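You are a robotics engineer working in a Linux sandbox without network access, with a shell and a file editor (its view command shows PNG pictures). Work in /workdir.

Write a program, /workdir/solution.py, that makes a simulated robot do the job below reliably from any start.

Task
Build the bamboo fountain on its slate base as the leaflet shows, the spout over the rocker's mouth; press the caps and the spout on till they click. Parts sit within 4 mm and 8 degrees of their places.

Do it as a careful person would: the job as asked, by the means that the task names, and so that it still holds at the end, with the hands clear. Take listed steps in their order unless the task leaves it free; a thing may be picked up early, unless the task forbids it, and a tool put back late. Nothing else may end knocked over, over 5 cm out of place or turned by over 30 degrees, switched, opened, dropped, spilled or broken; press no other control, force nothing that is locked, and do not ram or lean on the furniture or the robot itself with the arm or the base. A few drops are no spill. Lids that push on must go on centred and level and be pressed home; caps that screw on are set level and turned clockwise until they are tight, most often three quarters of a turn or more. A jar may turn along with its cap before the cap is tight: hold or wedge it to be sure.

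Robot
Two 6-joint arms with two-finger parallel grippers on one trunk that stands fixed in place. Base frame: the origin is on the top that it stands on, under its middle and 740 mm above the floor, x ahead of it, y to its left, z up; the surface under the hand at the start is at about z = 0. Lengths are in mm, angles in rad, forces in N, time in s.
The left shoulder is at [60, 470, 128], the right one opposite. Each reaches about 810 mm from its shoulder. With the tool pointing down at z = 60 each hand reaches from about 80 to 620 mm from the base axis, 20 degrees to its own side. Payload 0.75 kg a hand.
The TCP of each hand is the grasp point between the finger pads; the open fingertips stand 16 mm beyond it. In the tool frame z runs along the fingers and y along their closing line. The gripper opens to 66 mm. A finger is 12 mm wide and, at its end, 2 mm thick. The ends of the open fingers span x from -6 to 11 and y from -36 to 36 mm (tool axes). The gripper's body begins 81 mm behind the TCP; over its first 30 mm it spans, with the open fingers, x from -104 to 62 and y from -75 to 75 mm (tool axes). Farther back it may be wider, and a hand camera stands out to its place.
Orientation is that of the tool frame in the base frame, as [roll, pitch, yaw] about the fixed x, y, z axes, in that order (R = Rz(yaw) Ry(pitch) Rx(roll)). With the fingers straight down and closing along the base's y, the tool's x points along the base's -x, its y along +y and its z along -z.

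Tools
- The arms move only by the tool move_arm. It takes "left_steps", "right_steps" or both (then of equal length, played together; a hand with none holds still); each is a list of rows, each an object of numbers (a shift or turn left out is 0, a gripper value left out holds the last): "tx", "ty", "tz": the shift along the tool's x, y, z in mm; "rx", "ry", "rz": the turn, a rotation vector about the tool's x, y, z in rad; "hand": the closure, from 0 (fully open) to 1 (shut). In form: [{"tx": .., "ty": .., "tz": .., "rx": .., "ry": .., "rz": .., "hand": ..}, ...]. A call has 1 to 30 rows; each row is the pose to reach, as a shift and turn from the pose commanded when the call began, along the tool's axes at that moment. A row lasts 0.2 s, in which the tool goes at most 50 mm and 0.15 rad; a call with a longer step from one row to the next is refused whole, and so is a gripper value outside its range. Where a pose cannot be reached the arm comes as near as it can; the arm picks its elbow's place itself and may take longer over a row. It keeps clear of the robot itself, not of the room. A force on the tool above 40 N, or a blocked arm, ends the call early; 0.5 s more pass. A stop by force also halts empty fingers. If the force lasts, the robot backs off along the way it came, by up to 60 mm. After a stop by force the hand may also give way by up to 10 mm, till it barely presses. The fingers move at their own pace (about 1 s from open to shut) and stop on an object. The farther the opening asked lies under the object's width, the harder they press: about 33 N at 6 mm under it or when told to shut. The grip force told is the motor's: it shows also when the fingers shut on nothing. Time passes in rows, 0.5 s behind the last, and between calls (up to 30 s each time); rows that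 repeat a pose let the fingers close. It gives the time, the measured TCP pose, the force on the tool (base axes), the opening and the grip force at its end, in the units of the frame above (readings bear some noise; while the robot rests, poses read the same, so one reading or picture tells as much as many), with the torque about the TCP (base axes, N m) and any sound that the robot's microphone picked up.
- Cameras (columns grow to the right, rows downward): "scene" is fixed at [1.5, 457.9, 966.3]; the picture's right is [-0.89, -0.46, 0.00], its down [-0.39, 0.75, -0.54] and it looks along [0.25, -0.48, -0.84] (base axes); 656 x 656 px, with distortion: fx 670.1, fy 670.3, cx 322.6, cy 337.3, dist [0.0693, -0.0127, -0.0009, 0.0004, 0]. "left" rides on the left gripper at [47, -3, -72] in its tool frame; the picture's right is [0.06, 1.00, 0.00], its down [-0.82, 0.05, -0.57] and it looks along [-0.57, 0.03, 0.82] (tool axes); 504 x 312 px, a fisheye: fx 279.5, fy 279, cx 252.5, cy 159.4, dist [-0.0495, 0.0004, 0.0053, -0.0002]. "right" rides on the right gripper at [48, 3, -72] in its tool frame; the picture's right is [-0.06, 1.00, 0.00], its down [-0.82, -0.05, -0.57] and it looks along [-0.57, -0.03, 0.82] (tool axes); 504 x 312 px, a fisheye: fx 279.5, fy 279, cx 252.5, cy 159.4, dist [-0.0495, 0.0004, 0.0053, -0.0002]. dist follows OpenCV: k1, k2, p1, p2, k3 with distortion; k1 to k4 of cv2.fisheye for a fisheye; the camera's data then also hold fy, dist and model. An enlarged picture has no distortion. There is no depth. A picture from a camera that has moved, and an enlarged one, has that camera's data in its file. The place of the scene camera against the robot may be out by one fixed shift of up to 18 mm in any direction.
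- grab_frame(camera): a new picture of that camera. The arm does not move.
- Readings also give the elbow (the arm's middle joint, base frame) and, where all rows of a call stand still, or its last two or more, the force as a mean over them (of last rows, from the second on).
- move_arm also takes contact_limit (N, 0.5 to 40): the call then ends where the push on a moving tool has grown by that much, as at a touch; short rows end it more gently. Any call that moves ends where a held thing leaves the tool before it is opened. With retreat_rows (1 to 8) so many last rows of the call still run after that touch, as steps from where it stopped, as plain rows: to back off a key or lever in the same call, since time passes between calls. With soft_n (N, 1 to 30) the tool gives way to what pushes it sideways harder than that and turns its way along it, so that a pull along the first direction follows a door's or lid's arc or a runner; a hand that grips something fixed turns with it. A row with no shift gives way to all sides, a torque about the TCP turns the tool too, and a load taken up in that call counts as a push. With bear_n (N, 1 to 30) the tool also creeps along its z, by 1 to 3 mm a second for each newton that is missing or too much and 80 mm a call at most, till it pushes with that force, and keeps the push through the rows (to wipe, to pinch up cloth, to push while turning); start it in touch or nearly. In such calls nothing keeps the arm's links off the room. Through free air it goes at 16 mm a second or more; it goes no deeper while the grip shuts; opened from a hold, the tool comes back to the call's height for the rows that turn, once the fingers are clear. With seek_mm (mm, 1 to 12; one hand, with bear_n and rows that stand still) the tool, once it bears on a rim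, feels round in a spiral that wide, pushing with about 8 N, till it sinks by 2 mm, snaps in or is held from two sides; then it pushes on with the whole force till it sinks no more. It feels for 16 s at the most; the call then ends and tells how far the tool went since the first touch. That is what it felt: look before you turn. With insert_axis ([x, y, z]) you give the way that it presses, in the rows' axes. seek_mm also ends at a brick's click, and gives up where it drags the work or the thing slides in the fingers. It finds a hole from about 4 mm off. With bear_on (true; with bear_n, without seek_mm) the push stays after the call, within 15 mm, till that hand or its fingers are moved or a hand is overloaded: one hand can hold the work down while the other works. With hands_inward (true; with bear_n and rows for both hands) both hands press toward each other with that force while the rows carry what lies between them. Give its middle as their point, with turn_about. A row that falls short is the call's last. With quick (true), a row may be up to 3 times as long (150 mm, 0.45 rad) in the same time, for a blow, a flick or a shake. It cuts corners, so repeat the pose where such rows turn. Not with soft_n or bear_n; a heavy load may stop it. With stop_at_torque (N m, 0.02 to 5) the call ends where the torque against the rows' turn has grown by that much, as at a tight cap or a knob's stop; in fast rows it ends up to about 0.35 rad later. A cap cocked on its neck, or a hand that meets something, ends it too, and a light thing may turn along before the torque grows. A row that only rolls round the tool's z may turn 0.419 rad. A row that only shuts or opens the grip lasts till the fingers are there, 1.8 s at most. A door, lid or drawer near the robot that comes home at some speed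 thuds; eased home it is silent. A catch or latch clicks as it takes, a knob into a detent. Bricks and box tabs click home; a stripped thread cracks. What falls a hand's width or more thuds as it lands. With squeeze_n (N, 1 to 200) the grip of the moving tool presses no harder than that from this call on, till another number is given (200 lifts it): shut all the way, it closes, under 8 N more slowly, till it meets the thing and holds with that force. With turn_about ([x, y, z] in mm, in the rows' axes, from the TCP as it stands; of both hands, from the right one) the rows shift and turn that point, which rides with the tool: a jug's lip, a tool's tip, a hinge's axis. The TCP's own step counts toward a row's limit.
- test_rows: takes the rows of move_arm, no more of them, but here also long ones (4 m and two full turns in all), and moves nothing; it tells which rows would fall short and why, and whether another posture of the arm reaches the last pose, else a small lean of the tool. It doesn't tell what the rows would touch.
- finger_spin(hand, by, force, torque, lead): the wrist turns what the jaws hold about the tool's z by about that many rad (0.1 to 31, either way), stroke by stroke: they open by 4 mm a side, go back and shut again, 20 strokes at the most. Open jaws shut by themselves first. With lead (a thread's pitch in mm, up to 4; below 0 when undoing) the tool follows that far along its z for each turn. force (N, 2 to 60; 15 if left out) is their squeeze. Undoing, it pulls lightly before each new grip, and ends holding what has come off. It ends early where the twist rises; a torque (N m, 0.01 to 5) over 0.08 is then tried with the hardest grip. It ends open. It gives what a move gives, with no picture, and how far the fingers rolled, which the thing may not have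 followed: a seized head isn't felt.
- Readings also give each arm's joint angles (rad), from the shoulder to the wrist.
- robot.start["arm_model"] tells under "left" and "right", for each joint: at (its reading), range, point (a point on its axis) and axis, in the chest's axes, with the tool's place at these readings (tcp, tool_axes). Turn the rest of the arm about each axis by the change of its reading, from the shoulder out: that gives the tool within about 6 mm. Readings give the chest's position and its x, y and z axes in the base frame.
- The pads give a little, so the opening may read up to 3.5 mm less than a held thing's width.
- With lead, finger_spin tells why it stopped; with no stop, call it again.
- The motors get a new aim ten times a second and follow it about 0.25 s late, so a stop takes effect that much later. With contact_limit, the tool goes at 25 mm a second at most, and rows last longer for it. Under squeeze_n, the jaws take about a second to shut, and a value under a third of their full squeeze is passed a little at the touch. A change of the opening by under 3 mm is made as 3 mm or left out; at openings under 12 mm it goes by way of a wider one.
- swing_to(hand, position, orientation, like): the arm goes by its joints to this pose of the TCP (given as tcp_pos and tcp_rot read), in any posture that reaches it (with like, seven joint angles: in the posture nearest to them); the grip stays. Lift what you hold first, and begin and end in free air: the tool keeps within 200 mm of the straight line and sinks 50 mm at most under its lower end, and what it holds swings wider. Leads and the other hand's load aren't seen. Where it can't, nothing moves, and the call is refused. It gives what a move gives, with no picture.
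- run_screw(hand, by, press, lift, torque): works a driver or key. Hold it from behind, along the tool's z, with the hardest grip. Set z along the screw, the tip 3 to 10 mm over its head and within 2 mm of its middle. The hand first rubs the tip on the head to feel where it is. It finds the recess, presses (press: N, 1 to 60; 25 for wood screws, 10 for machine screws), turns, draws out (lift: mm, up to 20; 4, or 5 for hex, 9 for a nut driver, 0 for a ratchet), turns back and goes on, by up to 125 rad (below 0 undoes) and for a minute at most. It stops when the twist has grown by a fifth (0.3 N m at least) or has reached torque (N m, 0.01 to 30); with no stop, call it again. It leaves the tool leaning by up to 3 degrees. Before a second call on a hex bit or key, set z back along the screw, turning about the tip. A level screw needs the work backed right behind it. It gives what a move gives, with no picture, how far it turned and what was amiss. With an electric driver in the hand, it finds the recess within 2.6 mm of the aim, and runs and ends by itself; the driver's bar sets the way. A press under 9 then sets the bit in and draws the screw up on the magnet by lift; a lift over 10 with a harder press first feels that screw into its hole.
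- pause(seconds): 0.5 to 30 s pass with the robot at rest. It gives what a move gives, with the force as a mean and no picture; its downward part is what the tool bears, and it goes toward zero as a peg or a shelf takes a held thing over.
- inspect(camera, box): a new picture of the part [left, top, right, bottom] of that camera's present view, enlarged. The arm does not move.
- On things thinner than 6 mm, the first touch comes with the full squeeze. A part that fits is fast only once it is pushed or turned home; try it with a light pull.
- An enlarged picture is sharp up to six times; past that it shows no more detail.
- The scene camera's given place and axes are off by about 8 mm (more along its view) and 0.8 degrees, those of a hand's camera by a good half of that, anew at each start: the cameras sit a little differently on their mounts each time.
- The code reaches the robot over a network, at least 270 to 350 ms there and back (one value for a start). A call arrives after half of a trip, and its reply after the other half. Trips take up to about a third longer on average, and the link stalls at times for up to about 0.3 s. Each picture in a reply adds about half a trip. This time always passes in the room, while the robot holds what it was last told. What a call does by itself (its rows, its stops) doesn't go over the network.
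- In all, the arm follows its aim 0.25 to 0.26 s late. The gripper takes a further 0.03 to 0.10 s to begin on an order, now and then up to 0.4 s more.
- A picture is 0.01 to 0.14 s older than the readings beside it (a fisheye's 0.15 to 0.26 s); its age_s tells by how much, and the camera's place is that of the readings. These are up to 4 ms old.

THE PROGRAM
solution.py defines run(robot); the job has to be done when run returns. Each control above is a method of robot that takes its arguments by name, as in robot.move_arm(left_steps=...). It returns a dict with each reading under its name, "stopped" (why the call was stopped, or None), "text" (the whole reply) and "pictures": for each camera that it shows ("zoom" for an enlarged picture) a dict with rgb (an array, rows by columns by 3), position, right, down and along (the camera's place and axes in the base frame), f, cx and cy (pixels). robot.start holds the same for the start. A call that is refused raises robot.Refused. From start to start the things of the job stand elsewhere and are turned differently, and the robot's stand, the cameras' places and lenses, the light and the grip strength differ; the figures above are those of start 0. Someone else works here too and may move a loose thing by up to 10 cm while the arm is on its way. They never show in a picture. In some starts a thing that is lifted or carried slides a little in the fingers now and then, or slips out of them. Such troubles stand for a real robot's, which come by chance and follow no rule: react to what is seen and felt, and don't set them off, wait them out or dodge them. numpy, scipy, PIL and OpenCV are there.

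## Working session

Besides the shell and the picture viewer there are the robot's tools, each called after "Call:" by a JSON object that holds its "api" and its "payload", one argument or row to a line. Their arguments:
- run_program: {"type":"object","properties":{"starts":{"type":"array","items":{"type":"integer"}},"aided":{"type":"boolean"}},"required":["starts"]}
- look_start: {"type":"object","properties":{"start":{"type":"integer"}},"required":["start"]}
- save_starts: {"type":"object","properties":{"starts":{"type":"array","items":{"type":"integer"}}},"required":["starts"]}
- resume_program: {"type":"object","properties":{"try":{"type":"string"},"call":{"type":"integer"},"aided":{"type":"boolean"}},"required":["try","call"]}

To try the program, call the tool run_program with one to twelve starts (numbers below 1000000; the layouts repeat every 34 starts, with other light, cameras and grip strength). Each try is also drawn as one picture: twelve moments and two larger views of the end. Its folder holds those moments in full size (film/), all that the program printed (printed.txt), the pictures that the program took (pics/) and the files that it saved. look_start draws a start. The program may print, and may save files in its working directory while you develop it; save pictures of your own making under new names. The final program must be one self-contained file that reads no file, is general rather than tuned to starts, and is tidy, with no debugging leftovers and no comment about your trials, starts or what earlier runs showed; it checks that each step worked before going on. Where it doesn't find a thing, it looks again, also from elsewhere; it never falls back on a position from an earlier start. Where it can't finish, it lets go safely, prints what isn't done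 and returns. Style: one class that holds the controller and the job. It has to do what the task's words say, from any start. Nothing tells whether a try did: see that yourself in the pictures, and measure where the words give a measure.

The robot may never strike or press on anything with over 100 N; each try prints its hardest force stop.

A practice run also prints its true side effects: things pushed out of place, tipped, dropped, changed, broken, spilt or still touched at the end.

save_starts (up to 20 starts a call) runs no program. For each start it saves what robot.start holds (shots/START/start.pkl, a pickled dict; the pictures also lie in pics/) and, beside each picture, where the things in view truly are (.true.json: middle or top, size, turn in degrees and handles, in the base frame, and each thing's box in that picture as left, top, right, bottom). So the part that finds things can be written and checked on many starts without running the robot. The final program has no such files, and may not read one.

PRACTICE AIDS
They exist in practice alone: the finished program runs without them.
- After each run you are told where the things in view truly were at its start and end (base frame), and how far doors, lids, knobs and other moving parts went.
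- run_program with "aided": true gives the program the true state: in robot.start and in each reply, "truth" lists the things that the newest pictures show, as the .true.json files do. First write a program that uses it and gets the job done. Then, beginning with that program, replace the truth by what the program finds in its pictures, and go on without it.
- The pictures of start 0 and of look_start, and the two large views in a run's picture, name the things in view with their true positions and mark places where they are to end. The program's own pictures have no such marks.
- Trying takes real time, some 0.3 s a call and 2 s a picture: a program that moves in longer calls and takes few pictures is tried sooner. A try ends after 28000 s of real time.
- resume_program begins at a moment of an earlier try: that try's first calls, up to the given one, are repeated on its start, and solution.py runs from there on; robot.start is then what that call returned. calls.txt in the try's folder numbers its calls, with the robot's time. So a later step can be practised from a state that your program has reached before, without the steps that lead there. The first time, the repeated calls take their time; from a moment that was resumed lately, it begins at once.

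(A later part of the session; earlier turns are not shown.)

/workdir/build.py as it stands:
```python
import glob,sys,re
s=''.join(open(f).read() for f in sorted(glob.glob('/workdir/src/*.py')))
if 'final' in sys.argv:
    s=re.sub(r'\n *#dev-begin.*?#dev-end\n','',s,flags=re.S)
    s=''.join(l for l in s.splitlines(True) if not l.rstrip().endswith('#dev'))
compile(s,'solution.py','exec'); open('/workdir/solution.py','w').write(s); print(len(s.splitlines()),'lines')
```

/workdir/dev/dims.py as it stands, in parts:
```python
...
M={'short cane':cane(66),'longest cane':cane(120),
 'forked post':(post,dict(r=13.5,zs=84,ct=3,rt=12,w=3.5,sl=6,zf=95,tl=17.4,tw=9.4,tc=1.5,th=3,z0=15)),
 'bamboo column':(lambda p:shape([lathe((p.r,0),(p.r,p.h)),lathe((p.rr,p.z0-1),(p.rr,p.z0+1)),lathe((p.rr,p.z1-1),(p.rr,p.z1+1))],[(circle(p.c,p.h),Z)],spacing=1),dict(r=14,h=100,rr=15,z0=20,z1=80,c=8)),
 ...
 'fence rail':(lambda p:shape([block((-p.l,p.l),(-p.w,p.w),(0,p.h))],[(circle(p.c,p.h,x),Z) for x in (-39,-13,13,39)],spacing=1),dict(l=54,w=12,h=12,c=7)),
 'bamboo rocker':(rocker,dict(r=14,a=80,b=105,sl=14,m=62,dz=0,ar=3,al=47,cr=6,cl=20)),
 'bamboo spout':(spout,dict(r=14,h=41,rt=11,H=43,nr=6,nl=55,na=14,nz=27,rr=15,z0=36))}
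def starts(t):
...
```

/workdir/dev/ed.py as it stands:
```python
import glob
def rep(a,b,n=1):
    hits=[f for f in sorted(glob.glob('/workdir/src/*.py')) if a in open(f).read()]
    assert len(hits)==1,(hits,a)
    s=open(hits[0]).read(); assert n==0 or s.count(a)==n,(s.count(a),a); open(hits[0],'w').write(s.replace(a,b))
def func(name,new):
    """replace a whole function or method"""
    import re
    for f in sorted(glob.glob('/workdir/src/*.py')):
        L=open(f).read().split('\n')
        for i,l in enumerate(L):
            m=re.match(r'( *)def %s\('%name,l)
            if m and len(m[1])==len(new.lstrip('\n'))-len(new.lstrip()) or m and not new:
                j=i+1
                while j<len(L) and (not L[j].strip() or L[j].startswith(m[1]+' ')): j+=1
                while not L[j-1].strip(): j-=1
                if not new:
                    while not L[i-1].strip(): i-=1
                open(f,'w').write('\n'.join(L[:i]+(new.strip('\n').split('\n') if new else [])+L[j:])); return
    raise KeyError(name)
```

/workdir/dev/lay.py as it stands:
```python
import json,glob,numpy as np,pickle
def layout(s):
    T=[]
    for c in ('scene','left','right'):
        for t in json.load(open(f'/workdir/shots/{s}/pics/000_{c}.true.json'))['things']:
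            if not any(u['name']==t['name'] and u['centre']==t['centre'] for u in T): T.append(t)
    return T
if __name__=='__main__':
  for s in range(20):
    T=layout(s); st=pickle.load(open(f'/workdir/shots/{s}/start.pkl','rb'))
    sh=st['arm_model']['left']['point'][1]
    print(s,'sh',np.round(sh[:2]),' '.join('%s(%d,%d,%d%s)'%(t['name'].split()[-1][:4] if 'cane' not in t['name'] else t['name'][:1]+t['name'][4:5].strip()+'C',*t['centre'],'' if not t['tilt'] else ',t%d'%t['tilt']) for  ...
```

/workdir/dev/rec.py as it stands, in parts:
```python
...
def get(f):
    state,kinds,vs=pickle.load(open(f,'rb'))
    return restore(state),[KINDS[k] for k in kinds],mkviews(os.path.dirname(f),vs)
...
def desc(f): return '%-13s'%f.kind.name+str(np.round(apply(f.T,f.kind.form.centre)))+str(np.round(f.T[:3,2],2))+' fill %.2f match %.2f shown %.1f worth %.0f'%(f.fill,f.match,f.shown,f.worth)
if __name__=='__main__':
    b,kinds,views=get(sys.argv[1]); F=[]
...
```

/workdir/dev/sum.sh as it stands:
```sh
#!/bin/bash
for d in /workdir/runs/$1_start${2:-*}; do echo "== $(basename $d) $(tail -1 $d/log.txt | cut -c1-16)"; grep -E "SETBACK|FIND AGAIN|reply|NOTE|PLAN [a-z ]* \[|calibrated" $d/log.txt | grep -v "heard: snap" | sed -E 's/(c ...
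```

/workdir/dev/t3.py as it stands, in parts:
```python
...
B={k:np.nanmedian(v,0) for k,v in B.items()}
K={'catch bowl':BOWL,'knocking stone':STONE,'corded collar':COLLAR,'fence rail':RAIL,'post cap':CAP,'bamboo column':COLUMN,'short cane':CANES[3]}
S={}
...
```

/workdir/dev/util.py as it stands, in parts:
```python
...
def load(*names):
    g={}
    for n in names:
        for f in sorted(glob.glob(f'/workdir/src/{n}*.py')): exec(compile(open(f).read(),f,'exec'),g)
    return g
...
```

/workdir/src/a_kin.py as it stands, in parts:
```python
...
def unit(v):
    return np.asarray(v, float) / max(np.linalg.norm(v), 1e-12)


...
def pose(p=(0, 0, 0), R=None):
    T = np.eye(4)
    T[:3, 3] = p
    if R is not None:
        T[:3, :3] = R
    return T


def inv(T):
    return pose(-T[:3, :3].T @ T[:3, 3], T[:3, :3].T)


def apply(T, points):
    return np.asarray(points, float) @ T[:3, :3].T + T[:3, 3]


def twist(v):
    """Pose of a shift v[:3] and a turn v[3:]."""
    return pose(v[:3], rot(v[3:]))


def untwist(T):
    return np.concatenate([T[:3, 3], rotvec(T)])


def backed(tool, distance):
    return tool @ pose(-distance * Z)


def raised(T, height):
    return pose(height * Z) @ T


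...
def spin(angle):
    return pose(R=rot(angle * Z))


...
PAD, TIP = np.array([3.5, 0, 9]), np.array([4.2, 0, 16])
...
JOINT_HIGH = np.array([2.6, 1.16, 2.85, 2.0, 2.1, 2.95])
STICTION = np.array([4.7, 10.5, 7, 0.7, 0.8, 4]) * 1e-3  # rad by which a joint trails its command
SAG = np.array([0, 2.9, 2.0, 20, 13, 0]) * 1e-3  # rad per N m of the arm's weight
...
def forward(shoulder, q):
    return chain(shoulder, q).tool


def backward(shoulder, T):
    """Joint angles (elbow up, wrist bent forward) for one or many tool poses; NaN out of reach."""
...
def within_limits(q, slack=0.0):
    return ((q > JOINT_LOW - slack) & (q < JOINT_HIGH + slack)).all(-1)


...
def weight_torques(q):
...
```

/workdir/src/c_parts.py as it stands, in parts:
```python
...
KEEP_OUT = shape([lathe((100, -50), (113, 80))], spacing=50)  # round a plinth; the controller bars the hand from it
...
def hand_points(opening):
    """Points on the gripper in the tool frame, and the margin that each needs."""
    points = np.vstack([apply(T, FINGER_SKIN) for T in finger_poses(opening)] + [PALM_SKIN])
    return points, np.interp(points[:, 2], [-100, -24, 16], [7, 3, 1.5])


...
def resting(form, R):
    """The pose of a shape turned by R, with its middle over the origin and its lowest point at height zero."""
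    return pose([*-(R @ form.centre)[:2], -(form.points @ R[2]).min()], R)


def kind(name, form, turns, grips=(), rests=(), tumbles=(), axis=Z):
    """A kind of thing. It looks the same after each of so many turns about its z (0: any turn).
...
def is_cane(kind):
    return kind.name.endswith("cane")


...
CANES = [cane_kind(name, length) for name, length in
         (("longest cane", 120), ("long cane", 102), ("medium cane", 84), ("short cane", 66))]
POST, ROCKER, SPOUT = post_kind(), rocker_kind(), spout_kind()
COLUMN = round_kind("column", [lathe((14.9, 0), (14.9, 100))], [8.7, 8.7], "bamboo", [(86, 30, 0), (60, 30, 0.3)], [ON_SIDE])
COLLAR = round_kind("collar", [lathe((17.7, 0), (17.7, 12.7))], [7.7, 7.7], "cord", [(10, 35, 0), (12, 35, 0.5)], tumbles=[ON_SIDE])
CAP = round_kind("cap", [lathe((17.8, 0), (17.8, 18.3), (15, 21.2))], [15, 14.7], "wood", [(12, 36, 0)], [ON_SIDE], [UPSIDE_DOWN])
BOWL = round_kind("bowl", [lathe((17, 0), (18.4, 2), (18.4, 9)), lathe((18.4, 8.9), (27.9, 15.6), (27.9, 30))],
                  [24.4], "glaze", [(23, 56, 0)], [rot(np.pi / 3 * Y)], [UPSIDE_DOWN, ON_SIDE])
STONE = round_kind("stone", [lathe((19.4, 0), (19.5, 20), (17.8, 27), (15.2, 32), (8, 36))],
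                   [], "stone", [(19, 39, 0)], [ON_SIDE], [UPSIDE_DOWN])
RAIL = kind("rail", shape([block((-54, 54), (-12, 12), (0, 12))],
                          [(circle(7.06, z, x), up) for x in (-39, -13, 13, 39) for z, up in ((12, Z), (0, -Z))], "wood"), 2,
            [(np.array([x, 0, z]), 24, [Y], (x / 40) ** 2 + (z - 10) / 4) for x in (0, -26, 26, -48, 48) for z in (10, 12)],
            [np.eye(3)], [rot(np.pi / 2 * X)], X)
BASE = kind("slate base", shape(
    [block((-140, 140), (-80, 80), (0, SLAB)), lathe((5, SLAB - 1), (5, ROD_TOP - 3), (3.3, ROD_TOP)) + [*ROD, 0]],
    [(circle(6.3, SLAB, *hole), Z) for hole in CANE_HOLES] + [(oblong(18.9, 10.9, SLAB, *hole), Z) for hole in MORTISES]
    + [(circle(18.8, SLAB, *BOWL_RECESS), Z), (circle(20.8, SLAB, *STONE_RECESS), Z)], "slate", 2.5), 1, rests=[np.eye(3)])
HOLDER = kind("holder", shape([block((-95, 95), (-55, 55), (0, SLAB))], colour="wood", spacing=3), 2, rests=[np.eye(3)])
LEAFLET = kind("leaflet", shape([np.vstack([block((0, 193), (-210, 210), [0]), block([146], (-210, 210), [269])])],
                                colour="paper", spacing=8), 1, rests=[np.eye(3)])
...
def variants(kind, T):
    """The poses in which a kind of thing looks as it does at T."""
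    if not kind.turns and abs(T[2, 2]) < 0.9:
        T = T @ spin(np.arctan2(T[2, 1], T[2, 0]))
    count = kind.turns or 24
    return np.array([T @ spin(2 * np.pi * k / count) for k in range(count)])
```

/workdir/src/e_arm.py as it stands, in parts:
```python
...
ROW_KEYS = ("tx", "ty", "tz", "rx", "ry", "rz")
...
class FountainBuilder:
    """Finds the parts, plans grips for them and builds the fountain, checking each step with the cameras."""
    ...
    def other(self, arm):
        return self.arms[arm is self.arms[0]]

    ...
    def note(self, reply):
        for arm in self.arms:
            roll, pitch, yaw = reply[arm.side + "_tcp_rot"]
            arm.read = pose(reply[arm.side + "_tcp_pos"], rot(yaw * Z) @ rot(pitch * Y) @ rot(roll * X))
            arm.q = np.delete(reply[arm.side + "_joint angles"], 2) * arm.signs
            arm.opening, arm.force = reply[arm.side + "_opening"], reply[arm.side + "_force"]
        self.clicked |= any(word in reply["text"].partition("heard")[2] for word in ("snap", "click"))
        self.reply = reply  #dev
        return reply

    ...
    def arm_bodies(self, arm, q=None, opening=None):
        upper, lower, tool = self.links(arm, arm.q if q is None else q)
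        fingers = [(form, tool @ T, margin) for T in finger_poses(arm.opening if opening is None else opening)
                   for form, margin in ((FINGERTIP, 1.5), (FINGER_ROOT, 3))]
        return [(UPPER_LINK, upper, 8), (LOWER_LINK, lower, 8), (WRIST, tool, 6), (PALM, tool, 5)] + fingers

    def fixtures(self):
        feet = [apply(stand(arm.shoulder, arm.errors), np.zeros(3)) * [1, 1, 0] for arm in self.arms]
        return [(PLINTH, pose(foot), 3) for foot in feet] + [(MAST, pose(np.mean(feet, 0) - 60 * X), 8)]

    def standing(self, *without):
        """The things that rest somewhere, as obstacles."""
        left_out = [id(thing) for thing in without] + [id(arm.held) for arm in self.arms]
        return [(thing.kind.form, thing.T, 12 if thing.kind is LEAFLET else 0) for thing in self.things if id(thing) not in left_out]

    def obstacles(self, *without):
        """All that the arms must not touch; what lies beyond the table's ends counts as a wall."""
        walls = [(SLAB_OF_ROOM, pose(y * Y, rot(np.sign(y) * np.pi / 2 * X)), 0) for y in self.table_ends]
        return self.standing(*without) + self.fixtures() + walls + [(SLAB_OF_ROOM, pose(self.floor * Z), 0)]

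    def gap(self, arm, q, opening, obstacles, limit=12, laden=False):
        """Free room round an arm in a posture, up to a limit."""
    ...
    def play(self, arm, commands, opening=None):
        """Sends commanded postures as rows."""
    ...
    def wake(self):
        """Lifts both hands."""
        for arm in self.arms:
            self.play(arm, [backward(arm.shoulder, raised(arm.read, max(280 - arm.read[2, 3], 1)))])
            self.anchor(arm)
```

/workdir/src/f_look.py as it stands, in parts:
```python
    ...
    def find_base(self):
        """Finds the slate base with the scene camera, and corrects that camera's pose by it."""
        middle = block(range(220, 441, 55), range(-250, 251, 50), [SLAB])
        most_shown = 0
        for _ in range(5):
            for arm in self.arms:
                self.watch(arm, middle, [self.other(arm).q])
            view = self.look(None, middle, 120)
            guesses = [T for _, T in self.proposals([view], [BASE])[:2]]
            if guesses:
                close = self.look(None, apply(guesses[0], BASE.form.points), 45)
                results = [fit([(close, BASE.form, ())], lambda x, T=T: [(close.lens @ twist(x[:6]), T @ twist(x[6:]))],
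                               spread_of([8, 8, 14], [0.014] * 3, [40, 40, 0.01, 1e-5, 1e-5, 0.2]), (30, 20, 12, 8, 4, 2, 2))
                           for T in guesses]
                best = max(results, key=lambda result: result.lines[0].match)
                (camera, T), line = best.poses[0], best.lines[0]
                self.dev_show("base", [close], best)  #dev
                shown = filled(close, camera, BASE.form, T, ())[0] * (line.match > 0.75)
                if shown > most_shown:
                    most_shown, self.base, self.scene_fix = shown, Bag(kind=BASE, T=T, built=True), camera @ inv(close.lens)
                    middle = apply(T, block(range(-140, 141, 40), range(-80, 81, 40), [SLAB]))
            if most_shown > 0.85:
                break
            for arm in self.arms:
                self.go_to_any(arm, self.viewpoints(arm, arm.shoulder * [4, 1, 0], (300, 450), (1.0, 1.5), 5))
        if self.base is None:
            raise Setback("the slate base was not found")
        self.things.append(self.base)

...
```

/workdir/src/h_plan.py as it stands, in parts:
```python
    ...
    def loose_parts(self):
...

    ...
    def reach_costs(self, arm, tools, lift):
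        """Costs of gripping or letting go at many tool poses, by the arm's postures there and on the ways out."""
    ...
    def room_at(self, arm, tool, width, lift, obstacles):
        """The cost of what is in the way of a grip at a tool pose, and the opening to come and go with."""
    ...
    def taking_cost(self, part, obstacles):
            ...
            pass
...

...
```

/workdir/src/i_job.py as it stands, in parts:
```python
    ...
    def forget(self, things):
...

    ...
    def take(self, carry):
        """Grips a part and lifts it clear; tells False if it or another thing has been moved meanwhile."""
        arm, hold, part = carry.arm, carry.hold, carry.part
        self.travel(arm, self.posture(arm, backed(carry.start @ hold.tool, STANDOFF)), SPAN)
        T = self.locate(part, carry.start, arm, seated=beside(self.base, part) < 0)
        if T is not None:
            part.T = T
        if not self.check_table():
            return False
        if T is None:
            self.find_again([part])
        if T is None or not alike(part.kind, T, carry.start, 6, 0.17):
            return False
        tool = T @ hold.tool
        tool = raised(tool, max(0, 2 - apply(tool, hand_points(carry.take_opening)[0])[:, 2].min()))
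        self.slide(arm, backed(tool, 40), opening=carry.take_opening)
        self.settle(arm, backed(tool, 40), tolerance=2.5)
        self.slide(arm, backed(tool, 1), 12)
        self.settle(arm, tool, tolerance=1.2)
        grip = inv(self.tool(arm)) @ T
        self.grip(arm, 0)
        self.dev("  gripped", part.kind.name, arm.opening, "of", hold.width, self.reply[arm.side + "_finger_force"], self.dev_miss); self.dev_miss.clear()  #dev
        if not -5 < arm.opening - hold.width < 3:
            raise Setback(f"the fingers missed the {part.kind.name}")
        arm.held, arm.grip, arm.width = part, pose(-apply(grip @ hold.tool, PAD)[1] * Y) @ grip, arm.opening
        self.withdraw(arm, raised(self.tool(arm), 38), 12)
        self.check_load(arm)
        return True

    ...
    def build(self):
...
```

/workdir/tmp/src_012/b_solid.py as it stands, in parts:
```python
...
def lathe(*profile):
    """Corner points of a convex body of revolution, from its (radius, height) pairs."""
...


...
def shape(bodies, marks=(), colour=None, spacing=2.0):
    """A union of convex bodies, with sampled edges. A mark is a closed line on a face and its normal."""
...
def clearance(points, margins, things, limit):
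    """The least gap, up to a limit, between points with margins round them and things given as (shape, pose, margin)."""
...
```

```bash
cd /workdir/dev && cat > mock.py <<'E'
"""mock.py first last [v] [odd] [jit]: planner + control flow on synthetic layouts, perfect sight"""
from rec import *
from lay import layout
import traceback
NAMES={'catch bowl':BOWL,'knocking stone':STONE,'forked post':POST,'bamboo rocker':ROCKER,'bamboo column':COLUMN,'corded collar':COLLAR,'fence rail':RAIL,'post cap':CAP,'bamboo spout':SPOUT,**{c.name:c for c in CANES}}
CYL=shape([lathe((103,-50),(115,76))],spacing=50)
class Fake:
    class Refused(Exception): pass
    def __init__(s,start,rng): s.start=start; s.rng=rng; s.t=0; s.calls=0; s.tests=0
    def bind(s,b): s.b=b; s.c={a.side:forward(a.shoulder,a.q) for a in b.arms}; s.q={a.side:a.q for a in b.arms}; s.op={a.side:66 for a in b.arms}; s.worst=(99,'')
    def reply(s,text=''):
        r=dict(text=text,stopped=None,time_s=s.t); s.calls+=1
        for a in s.b.arms:
            T=forward(a.shoulder,s.q[a.side])
            r.update({a.side+'_'+k:v for k,v in {'tcp_pos':T[:3,3],'tcp_rot':[np.arctan2(T[2,1],T[2,2]),-np.arcsin(T[2,0]),np.arctan2(T[1,0],T[0,0])],'joint angles':np.insert(s.q[a.side]*a.signs,2,0),'opening':s.op[a.side],'force':[0,0,0],'finger_force':0}.items()})
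        return r
    def barred(s,a,T): return clearance(apply(T,hand_points(s.op[a.side])[0]),0,[(CYL,pose(a.shoulder*[1,1,0]),0)],5)<0
    def test_rows(s,**k):
        (n,rows),=k.items(); a=s.b.arms[n[0]=='r']; s.tests+=1
        bad=[str(i+1) for i,r in enumerate(rows) if s.barred(a,s.c[a.side]@twist(np.array([r[k] for k in ROW_KEYS])))]
        return dict(text='would fall short: row %s (row 8)'%', '.join(bad) if bad else 'every row is in reach')
    def swing_to(s,**k): return s.reply()
    def move_arm(s,**k):
        (n,rows),=k.items(); b=s.b; a=b.arms[n[0]=='r']; T0=P=s.c[a.side]; text=''
        who=[f.name for f in traceback.extract_stack()[-6:-2]]
        for r in rows:
            T=T0@twist(np.array([r[k] for k in ROW_KEYS])); d=untwist(inv(P)@T); P=T; s.t+=.2
            if np.linalg.norm(d[:3])>50 or np.linalg.norm(d[3:])>.15: raise s.Refused('step %s %s'%(d,who))
            if s.barred(a,T): s.b.log.append('BARRED %s'%who)
            c=backward(a.shoulder,T); q=s.q[a.side]; aim=c+SAG*weight_torques(c); s.q[a.side]=q=np.clip(q,aim-STICTION,aim+STICTION)
            if 'hand' in r: s.op[a.side]=66*(1-r['hand']) if r['hand']<1 or 'press' in who else b.width-1.5
            if 'press' not in who and (who[-1]!='grip' or s.op[a.side]==66):
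                g=b.gap(a,q,s.op[a.side],b.obstacles(b.target)+b.arm_bodies(b.other(a)),5)
                if g<s.worst[0] and g>-40: s.worst=(round(g,1),b.target and b.target.kind.name,'/'.join(who))
        s.c[a.side]=T; s.t+=.8
        return s.reply('heard: snap' if 'push' in who else '')
class Mock(FountainBuilder):
    target=None
    def dev(s,*a):
        t=' '.join(str(round(float(k),2) if isinstance(k,(float,np.floating)) else k) for k in a)
        if a[0] in('SETBACK',) or a[0]=='PLAN' and (not isinstance(a[3],str) or a[5]>4): s.log.append(t.split(' pad')[0].replace('PLAN ',''))
        if 'v' in sys.argv and a[0][0]!=' ': print('%.0f'%time.process_time(),t)
    def dev_move(s,*a): pass
    def dev_reply(s,*a): pass
    def survey(s): s.wake(); s.floor=0
    def locate(s,part,T,*a,**k): return T
    def locate_load(s,arm): return True
    def close_views(s,*a): return [0]
    def check_table(s): return True
    def bring(s,c): s.target=c.part; s.width=c.hold.width; FountainBuilder.bring(s,c)
def make(n):
    rng=np.random.default_rng(n); L=n%20; r=Fake(pickle.load(open(f'/workdir/shots/{L}/start.pkl','rb')),rng); b=Mock(r); r.bind(b); b.log=[]
    for a in b.arms: a.errors=rng.normal(size=23)*np.hstack([[.025]*6,[0,.002,.002,.005,.005,0],[3,3,0,0,0],[0]*6])
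    T=layout(L); base=[t['centre'] for t in T if t['name']=='slate base'] or [[357,-20]]
    b.base=Bag(kind=BASE,T=pose([base[0][0]-7,base[0][1],0])@spin(-np.pi/2),built=True); y0=base[0][1]
    b.table_ends=np.array([y0-650,y0+650.]).clip([-900,530],[-530,900])
    c={t['name']:np.array(t['centre'])*[1,1,0] for t in T}; u=unit(c['longest cane']-c['long cane']); v=np.cross(Z,u)
    H=pose(c['medium cane']-23*u-35*v,np.column_stack([u,v,Z]))
    b.things=[b.base,Bag(kind=LEAFLET,T=pose([base[0][0]+222,y0-110,0]),built=False),Bag(kind=HOLDER,T=H,built=False)]
    if 'short cane' not in c: T.append(dict(name='short cane',centre=[200,200,33],tilt=0,yaw=0))
    for t in sorted(T,key=lambda t:-(t['name'] in NAMES and NAMES[t['name']].form.radius)):
        k=NAMES.get(t['name'])
        if not k: continue
        p=np.array(t['centre'])*[1,1,0]
        if is_cane(k) and k is not CANES[-1]: b.things.append(Bag(kind=k,T=pose(p+6*Z),built=False)); continue
        rest=resting(k.form,np.eye(3)); lev=22*(t['centre'][2]==36)
        if t['tilt']==90: rest=k.rests[rng.integers(1,3)] if k is SPOUT else k.rests[2]@spin(rng.uniform(0,np.pi)*(n>=20 and rng.random()<.5 or L in(4,7)))
        if 'odd' in sys.argv and rng.random()<.2: rest=rng.choice(k.rests+k.tumbles); b.log.append('odd %s %s'%(k.name,rest[2,:3].round(1)))
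        for i in range(2000):
            U=pose(p+lev*Z+rng.normal(size=3)*[1,1,0]*(25*(n>=20)+i/20))@spin(np.radians(t['yaw']) if n<20 and not t['tilt'] else rng.uniform(0,7))@rest
            P=apply(U,k.skin)
            if lev or clearance(P,0,b.standing()+b.fixtures(),12)>=(12 if n>=20 else 3) and P[:,1].max()<b.table_ends[1]-60: break
        b.things.append(Bag(kind=k,T=U,built=False))
    return r,b
if __name__=='__main__':
  import io,contextlib
  for n in range(int(sys.argv[1]),int(sys.argv[2])):
    r,b=make(n); t=time.time(); o=io.StringIO()
    with contextlib.redirect_stdout(sys.stdout if 'v' in sys.argv else o): b.build()
    import itertools as it
    left=[s.kind.name for s in b.steps if not s.part]
    print(n,'FAIL '+left[0]+str([apply(p.T,p.kind.form.centre).round() for p in b.loose_parts() if p.kind.name==left[0]]) if left else 'ok','%.0fs'%(time.time()-t),r.tests,r.worst,'; '.join(k for k,_ in it.groupby(b.log)).replace('  ',' ')[:420],flush=True)
E
export OMP_NUM_THREADS=1; python mock.py 0 1 v 2>&1 | cut -c1-200 | grep -v RESULT
```

```text
4 PLAN short cane left [ 412. -160.    6.] cost 5.3 pad [ 0.  0. 52.] z [-0.663 -0.557 -0.5  ] [ 0.75  -0.433 -0.5  ] 30 30
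5 PLAN short cane right final cost 0.01 pad [ 0.  0. 52.] z [ 0.  0. -1.] [ 0.  0. -1.] 30 30
6 PLAN medium cane right final cost 0.84 pad [ 0.  0. 70.] z [ 0.     0.707 -0.707] [-0.5    0.5   -0.707] 30 30
7 PLAN long cane right final cost 0.3 pad [ 0.  0. 88.] z [ 0.129  0.483 -0.866] [ 0.354  0.354 -0.866] 30 30
8 PLAN longest cane right final cost 1.41 pad [  0.   0. 106.] z [ 0.433  0.75  -0.5  ] [ 0.75  -0.433 -0.5  ] 30 30
9 PLAN rail right final cost 0.06 pad [ 0.  0. 10.] z [ 0.  0. -1.] [ 0.  0. -1.] 42 42
10 PLAN column right final cost 0.29 pad [ 0.  0. 86.] z [ 0.256 -0.036 -0.966] [ 0.183  0.183 -0.966] 48 48
11 PLAN collar right final cost 0.08 pad [ 0.  0. 10.] z [ 0.183  0.183 -0.966] [ 0.129  0.224 -0.966] 53 53
13 PLAN stone right final cost 0.45 pad [ 0.  0. 19.] z [ 0.112  0.487 -0.866] [ 0.354 -0.354 -0.866] 57 57
14 PLAN bowl right final cost 0.1 pad [ 0.  0. 23.] z [ 0.204 -0.159 -0.966] [ 0.224  0.129 -0.966] 66.0 66.0
15 PLAN post left final cost 2.59 pad [ 0.  0. 72.] z [ 0.498  0.23  -0.837] [ 0.837 -0.224 -0.5  ] 37 46
24 PLAN post left final cost 3.22 pad [ 0.  0. 72.] z [ 0.199 -0.3   -0.933] [ 0.933 -0.25  -0.259] 37 46
25 PLAN rocker right final cost 0.16 pad [32.  0.  1.] z [ 0.  0. -1.] [-0.     0.247 -0.969] 48 48
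26 PLAN cap right final cost 0.03 pad [ 0.  0. 12.] z [ 0.  0. -1.] [ 0.  0. -1.] 54 54
28 PLAN cap right final cost 0.01 pad [ 0.  0. 12.] z [ 0.  0. -1.] [ 0.  0. -1.] 54 54
29 PLAN spout left final cost 2.01 pad [ 0.   0.  40.5] z [-0.599 -0.393 -0.698] [ 0.    -0.707 -0.707] 48 48
The fountain is built.
32 END []
0 ok 30s 1 (np.float64(-22.0), 'short cane', 'bring/take/travel/follow') short cane left [ 412. -160.  6.] cost 5.3
```

```bash
cd /workdir/dev && sed -i 's/b.obstacles(b.target)+b.arm_bodies/b.standing(b.target)+b.fixtures()+b.obstacles()[-1:]+b.arm_bodies/; s/s.worst=(round(g,1),b.target and b.target.kind.name,.\/..join(who))/s.worst=(round(float(g),1),b.target and b.target.kind.name,"\/".join(who[1:]))/' mock.py && export OMP_NUM_THREADS=1; (python mock.py 0 10 nobuild > ../tmp/m1.txt 2>&1 & python mock.py 10 20 nobuild > ../tmp/m2.txt 2>&1; wait); cat ../tmp/m1.txt ../tmp/m2.txt | cut -c1-330
```

```text
0 ok 32s 1 (0.4, 'collar', 'put/lower/follow') short cane left [ 412. -160.  6.] cost 5.3
1 ok 27s 0 (-0.5, 'rail', 'put/lower/follow') post left [444. 631. 14.] cost 5.17
2 ok 24s 17 (-0.5, 'rail', 'put/lower/follow') spout left [166. 223.  0.] cost 4.74
3 ok 23s 0 (-3.6, 'rail', 'put/lower/follow') spout left [397. 550.  0.] cost 5.03
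4 ok 47s 0 (-3.6, 'rail', 'put/lower/follow') post right [ 460. -509.  14.] cost 8.39; post left [ 71. -105.  14.] cost 5.65; post right [ 259. -328.  14.] cost 4.52; spout left [298. 553.  0.] cost 4.78
Traceback (most recent call last):
  File "/workdir/dev/mock.py", line 79, in <module>
    with contextlib.redirect_stdout(sys.stdout if 'v' in sys.argv else o): b.build()
                                                                           ~~~~~~~^^
  File "/workdir/solution.py", line 2007, in build
    self.survey()
    ~~~~~~~~~~~^^
  File "/workdir/dev/mock.py", line 45, in survey
    def survey(s): s.wake(); s.floor=0
                   ~~~~~~^^
  File "/workdir/solution.py", line 1014, in wake
    self.play(arm, [backward(arm.shoulder, raised(arm.read, max(280 - arm.read[2, 3], 1)))])
    ~~~~~~~~~^^^^^^^^^^^^^^^^^^^^^^^^^^^^^^^^^^^^^^^^^^^^^^^^^^^^^^^^^^^^^^^^^^^^^^^^^^^^^^^
  File "/workdir/solution.py", line 898, in play
    commands = list(subdivided([arm.command, *commands], 40)[1:]) + [commands[-1]]
                    ~~~~~~~~~~^^^^^^^^^^^^^^^^^^^^^^^^^^^^^^
  File "/workdir/solution.py", line 191, in subdivided
    postures += list(np.linspace(a, b, int(stride(a, b) / step) + 2)[1:])
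                                       ~~~^^^^^^^^^^^^^^^^^^^^^
ValueError: cannot convert float NaN to integer
Traceback (most recent call last):
  File "/workdir/dev/mock.py", line 79, in <module>
    with contextlib.redirect_stdout(sys.stdout if 'v' in sys.argv else o): b.build()
                                                                           ~~~~~~~^^
  File "/workdir/solution.py", line 2007, in build
    self.survey()
    ~~~~~~~~~~~^^
  File "/workdir/dev/mock.py", line 45, in survey
    def survey(s): s.wake(); s.floor=0
                   ~~~~~~^^
  File "/workdir/solution.py", line 1014, in wake
    self.play(arm, [backward(arm.shoulder, raised(arm.read, max(280 - arm.read[2, 3], 1)))])
    ~~~~~~~~~^^^^^^^^^^^^^^^^^^^^^^^^^^^^^^^^^^^^^^^^^^^^^^^^^^^^^^^^^^^^^^^^^^^^^^^^^^^^^^^
  File "/workdir/solution.py", line 898, in play
    commands = list(subdivided([arm.command, *commands], 40)[1:]) + [commands[-1]]
                    ~~~~~~~~~~^^^^^^^^^^^^^^^^^^^^^^^^^^^^^^
  File "/workdir/solution.py", line 191, in subdivided
    postures += list(np.linspace(a, b, int(stride(a, b) / step) + 2)[1:])
                                       ~~~^^^^^^^^^^^^^^^^^^^^^
ValueError: cannot convert float NaN to integer
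```

```bash
cd /workdir/dev && cat > t6.py <<'E'
from mock import *
np.set_printoptions(precision=2)
for L in range(20):
    b=Mock(Fake(pickle.load(open(f'/workdir/shots/{L}/start.pkl','rb')),None))
    print(L,*[(str(a.read[:3,3].round())+str(a.q)) for a in b.arms], max(np.abs(backward(a.shoulder,a.read)-a.q).max() for a in b.arms).round(3))
E
OMP_NUM_THREADS=1 python t6.py nobuild | sed 's/  */ /g'
```

```text
0 [394. 468. 202.][-0.01 -0.07 1.74 0. 1.49 -0.01] [ 285. -307. 306.][ 0.63 -0.23 1.55 0. 1.84 0.63] 0.002
1 [331. 120. 213.][-0.91 0.31 1.2 -0. 1.65 -0.9 ] [ 329. -122. 213.][0.91 0.3 1.22 0. 1.65 0.9 ] 0.003
2 [355. 220. 214.][-0.7 0.11 1.49 -0. 1.57 -0.7 ] [276. -80. 254.][1.06 0.34 1.02 0. 1.81 1.05] 0.004
3 [338. 101. 213.][-0.93 0.39 1.09 -0. 1.69 -0.92] [ 359. -211. 214.][0.71 0.14 1.44 0. 1.58 0.71] 0.002
4 [344. 237. 260.][-0.69 0.05 1.41 -0. 1.71 -0.68] [ 336. -100. 213.][0.93 0.38 1.09 0. 1.69 0.92] 0.003
5 [268. 232. 317.][-0.85 -0.09 1.37 -0. 1.88 -0.85] [347. -49. 212.][0.97 0.63 0.69 0. 1.85 0.96] 0.003
6 [333. 115. 213.][-0.92 0.33 1.17 -0. 1.66 -0.91] [ 289. -205. 314.][0.86 0.03 1.25 0. 1.89 0.85] 0.003
7 [341. 87. 213.][-0.94 0.44 1. -0. 1.72 -0.93] [ 369. -194. 214.][0.73 0.2 1.36 0. 1.61 0.72] 0.003
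8 [276. 222. 297.][-0.85 -0.07 1.42 0. 1.81 -0.85] [346. -58. 212.][0.96 0.58 0.78 0. 1.81 0.95] 0.002
9 [347. 61. 212.][-0.96 0.57 0.79 -0. 1.81 -0.95] [ 349. -280. 250.][ 0.58 -0.03 1.53 0. 1.66 0.58] 0.003
10 [305. 180. 260.][-0.87 0.09 1.35 -0. 1.72 -0.86] [347. -50. 212.][0.97 0.62 0.7 0. 1.85 0.96] 0.003
11 [324. 139. 213.][-0.9 0.24 1.31 -0. 1.62 -0.89] [ 316. -156. 273.][0.89 0.19 1.17 0. 1.8 0.88] 0.004
12 [319. 148. 214.][-0.89 0.2 1.36 -0. 1.6 -0.89] [ 330. -121. 213.][0.91 0.3 1.21 0. 1.65 0.9 ] 0.004
13 [310. 283. 341.][-0.64 -0.07 1.27 -0. 1.96 -0.64] [287. -14. 212.][1.11 0.63 0.68 0. 1.85 1.1 ] 0.006
14 [336. 105. 213.][-0.92 0.37 1.11 -0. 1.68 -0.91] [ 384. -241. 214.][0.62 0.14 1.44 0. 1.58 0.61] 0.003
15 [332. 118. 214.][-0.91 0.32 1.19 -0. 1.66 -0.91] [ 314. -159. 213.][0.89 0.16 1.42 0. 1.59 0.88] 0.005
16 [278. 81. 273.][-1.06 0.37 0.91 -0. 1.89 -1.05] [ 326. -132. 213.][0.9 0.26 1.27 0. 1.63 0.9 ] 0.003
17 [339. 96. 254.][-0.93 0.44 0.85 -0. 1.87 -0.92] [ 385. -258. 214.][0.58 0.11 1.48 0. 1.57 0.58] 0.003
18 [366. 201. 214.][-0.72 0.18 1.39 -0. 1.6 -0.72] [339. -93. 213.][0.93 0.41 1.04 0. 1.71 0.93] 0.003
19 [340. 94. 212.][-0.93 0.41 1.04 -0. 1.71 -0.93] [ 394. -469. 206.][ 0. -0.07 1.72 -0. 1.5 -0.01] 0.003
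```

```bash
cd /workdir/dev && python - <<'E'
from ed import *
rep("""            self.play(arm, [backward(arm.shoulder, raised(arm.read, max(280 - arm.read[2, 3], 1)))])
""","""            rise = max(280 - arm.read[2, 3], 1) / np.linalg.norm(arm.read[:2, 3] - arm.shoulder[:2])
            self.play(arm, [np.minimum(arm.q + [0, -rise, 0, 0, rise, 0], JOINT_HIGH)])
""")
E
python ../build.py; export OMP_NUM_THREADS=1; (python mock.py 5 12 nobuild > ../tmp/m1.txt 2>&1 & python mock.py 12 20 nobuild > ../tmp/m2.txt 2>&1; wait); cat ../tmp/m1.txt ../tmp/m2.txt | cut -c1-330
```

```text
2093 lines
5 ok 39s 200 (-1.2, 'rail', 'put/lower/follow') rail left [141. 231.  0.] cost 4.36; post left [ 96. 235. 14.] cost 4.66; spout left [ 174. -101.  15.] cost 8.29
6 ok 33s 3 (-0.6, 'post', 'put/let_go/grip') rail left [142. 35.  0.] cost 2.55; spout left [348. 444.  0.] cost 4.57
7 ok 35s 20 (-1.2, 'rail', 'put/lower/follow') post left [553. 286. 14.] cost 0.75; rail left [181. 36.  0.] cost 2.63; spout left [106. 198. 15.] cost 6.63
8 ok 39s 301 (-1.2, 'collar', 'put/lower/follow') collar right [ 361. -118.  0.] cost 2.89; post left [160. 262. 14.] cost 5.05; spout left [116. 272.  0.] cost 4.49
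9 ok 22s 1 (0.4, 'collar', 'put/lower/follow') spout left [340. 524.  0.] cost 4.67
10 ok 24s 0 (-0.5, 'rail', 'put/lower/follow') spout left [154. -73. 15.] cost 6.77
11 ok 18s 1 (-0.5, 'rail', 'put/lower/follow') 
12 ok 27s 76 (-1.8, 'rail', 'put/lower/follow') rail left [ 106. -177.  0.] cost 5.31; spout left [323. 606.  0.] cost 4.46
13 ok 30s 0 (-0.5, 'rail', 'put/lower/follow') post left [153. 256. 14.] cost 4.38; rocker right [ 475. -380.  15.] cost 2.83
14 ok 24s 0 (-3.6, 'rail', 'put/lower/follow') spout left [ 89. 270. 15.] cost 8.07
15 ok 23s 3 (-3.6, 'rail', 'put/lower/follow') spout left [548. 372.  0.] cost 4.79
16 ok 29s 2 (-3.6, 'rail', 'put/lower/follow') spout left [570. 309. 15.] cost 9.18; spout left [275. 540.  0.] cost 4.44
17 ok 28s 0 (-0.5, 'rail', 'put/lower/follow') rail left [173. -11.  0.] cost 2.55; spout right [ 434. -400.  15.] cost 7.5
18 ok 21s 0 (-3.6, 'rail', 'put/lower/follow') 
19 FAIL rail[array([102., 338.,   6.])] 32s 476 (-2.7, 'medium cane', 'take/withdraw/follow') SETBACK no hand can bring the rail
```

```bash
cd /workdir/dev && cat > t7.py <<'E'
from mock import *
np.set_printoptions(precision=2)
E=[]
for f in sorted(glob.glob('/workdir/runs/012_*/search025.pkl')):
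    st=pickle.load(open(f,'rb'))[0][0]; E+=[a.errors for a in st['arms']]
E=np.array(E); print((1e3*E[:,:6]).round()[::2].tolist(),E[:,12:15].std(0))
for L in (19,5,12,7,2):
  r,b=make(L); b.floor=0
  part=[t for t in b.things if t.kind is RAIL][0]; print(L,part.T[:2,0],part.T[:2,3]); out=[]
  b.forget([t for t in b.things if is_cane(t.kind)])
  for e in E:
    b.arms[0].errors=e*(np.arange(23)<12); out.append(b.taking_cost(part,b.obstacles(part)))
  print(np.array(out))
E
OMP_NUM_THREADS=1 python t7.py nobuild
```

```text
[[-9.0, -1.0, 30.0, 59.0, -14.0, -18.0], [3.0, -5.0, 3.0, -20.0, -7.0, 16.0], [-26.0, 2.0, -13.0, 33.0, 45.0, 61.0], [23.0, -4.0, -19.0, -49.0, -9.0, -34.0], [11.0, -5.0, 5.0, -24.0, 28.0, 6.0], [-1.0, 3.0, -6.0, 9.0, -9.0, -5.0], [0.0, 1.0, 5.0, -37.0, -14.0, -48.0], [19.0, 4.0, -4.0, -51.0, -22.0, 12.0]] [11.5   9.35  0.73]
19 [0.97 0.26] [102. 338.]
[inf inf inf inf inf inf inf inf inf inf inf inf inf inf inf inf]
5 [-1.    0.03] [111. 344.]
[0.89 0.89 0.87 0.88 0.88 0.88 0.88 0.87 0.78 0.77 0.87 0.88 0.77 0.77 0.78 0.88]
12 [-0.99 -0.14] [ 74. 328.]
[inf inf inf inf inf inf inf inf inf inf inf inf inf inf inf inf]
7 [-0.12  0.99] [146. 313.]
[0.05 0.04 0.04 0.05 0.04 0.04 0.06 0.04 0.05 0.05 0.05 0.04 0.05 0.05 0.04 0.04]
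2 [0.36 0.93] [179. 316.]
[0.04 0.04 0.04 0.05 0.04 0.03 0.05 0.04 0.03 0.04 0.03 0.03 0.04 0.02 0.04 0.05]
```

```bash
cd /workdir/dev && cat > t8.py <<'E'
from mock import *
np.set_printoptions(precision=2)
for L in (19,12):
  r,b=make(L); b.floor=0; a=b.arms[0]; a.errors*=0
  part=[t for t in b.things if t.kind is RAIL][0]
  b.forget([t for t in b.things if is_cane(t.kind)])
  for h in RAIL.holds:
    for T in variants(RAIL,part.T):
      tool=T@h.tool; q=backward(a.shoulder,tool)
      room=[round(clearance(apply(backed(tool,k),hand_points(o)[0]),0,[(KEEP_OUT,pose(a.shoulder*[1,1,0]),0)],40)) for k,o in ((0,33),(45,33),(70,66))]
      if room[0]>2 and tool[2,2]<-.45 and apply(h.tool,PAD)[2]<11 and within_limits(q): print(L,apply(tool,PAD).round(),tool[:3,2],tool[2,0].round(1),q,room,b.reach_costs(a,tool[None],40),round(b.gap(a,q,33,b.obstacles(part)),1),b.room_at(a,tool,24,40,b.obstacles(part))[0])
E
OMP_NUM_THREADS=1 python t8.py nobuild | sed 's/  */ /g'
```

```text
19 [ 56. 326. 10.] [ 0.84 0.22 -0.5 ] -0.9 [-2.32 0.31 2.45 0.49 1.38 -2.94] [8, 29, 31] [inf] -5.7 inf
19 [148. 350. 10.] [-0.84 -0.22 -0.5 ] -0.9 [-0.27 0.33 2.41 -0.46 1.4 2.94] [15, 38, 40] [inf] -16.0 inf
19 [148. 350. 10.] [-0.68 -0.18 -0.71] -0.7 [-0.34 0.11 2.51 -0.44 1.24 2.84] [7, 24, 24] [0.63] -1.0 inf
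19 [148. 350. 10.] [-0.48 -0.13 -0.87] 0.5 [-0.45 -0.08 2.59 -0.38 1.07 -0.45] [3, 16, 15] [0.12] 0.7 inf
19 [148. 350. 10.] [-0.68 -0.18 -0.71] 0.7 [-0.33 0.14 2.49 -0.43 1.23 -0.29] [6, 30, 30] [inf] -16.9 inf
19 [ 56. 326. 10.] [ 0.68 0.18 -0.71] 0.7 [-2.25 0.11 2.53 0.46 1.21 0.3 ] [5, 21, 20] [inf] -3.5 inf
19 [148. 350. 10.] [-0.84 -0.22 -0.5 ] 0.9 [-0.27 0.35 2.4 -0.46 1.39 -0.2 ] [18, 39, 40] [inf] -43.0 inf
19 [ 56. 326. 10.] [ 0.84 0.22 -0.5 ] 0.9 [-2.33 0.34 2.44 0.48 1.37 0.19] [9, 31, 31] [inf] -43.0 inf
12 [ 48. 324. 10.] [ 0.86 0.12 -0.5 ] -0.9 [-2.41 0.3 2.47 0.52 1.36 -2.93] [3, 26, 27] [inf] -5.7 inf
12 [ 48. 324. 10.] [ 0.7 0.1 -0.71] 0.7 [-2.34 0.1 2.55 0.49 1.2 0.32] [3, 19, 16] [inf] -3.5 inf
12 [ 48. 324. 10.] [ 0.86 0.12 -0.5 ] 0.9 [-2.42 0.33 2.46 0.51 1.35 0.2 ] [4, 29, 28] [inf] -43.0 inf
12 [122. 335. 10.] [-0.86 -0.12 -0.5 ] -0.9 [-0.43 0.31 2.44 -0.5 1.38 2.93] [11, 32, 34] [inf] -5.7 inf
12 [ 26. 321. 10.] [ 0.86 0.12 -0.5 ] -0.9 [-2.45 0.33 2.4 0.48 1.41 -2.93] [18, 40, 40] [inf] -5.7 inf
12 [122. 335. 10.] [-0.7 -0.1 -0.71] -0.7 [-0.51 0.09 2.53 -0.47 1.23 2.82] [4, 19, 19] [0.57] 0.0 inf
12 [ 26. 321. 10.] [ 0.7 0.1 -0.71] -0.7 [-2.38 0.11 2.5 0.45 1.24 -2.83] [7, 27, 27] [0.67] 0.0 inf
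12 [ 26. 321. 10.] [ 0.5 0.07 -0.87] -0.5 [-2.26 -0.1 2.59 0.39 1.08 -2.66] [3, 14, 14] [0.27] -0.1 inf
12 [ 26. 321. 10.] [ 0.5 0.07 -0.87] 0.5 [-2.28 -0.07 2.58 0.39 1.07 0.46] [6, 18, 17] [0.12] 0.7 inf
12 [ 26. 321. 10.] [ 0.7 0.1 -0.71] 0.7 [-2.39 0.14 2.49 0.44 1.23 0.3 ] [6, 32, 32] [inf] -3.5 inf
12 [122. 335. 10.] [-0.7 -0.1 -0.71] 0.7 [-0.5 0.12 2.52 -0.47 1.21 -0.31] [6, 25, 23] [inf] -16.9 inf
12 [ 26. 321. 10.] [ 0.86 0.12 -0.5 ] 0.9 [-2.46 0.36 2.39 0.47 1.39 0.2 ] [21, 40, 40] [inf] -43.0 inf
12 [122. 335. 10.] [-0.86 -0.12 -0.5 ] 0.9 [-0.43 0.34 2.43 -0.49 1.37 -0.2 ] [12, 35, 34] [inf] -43.0 inf
```

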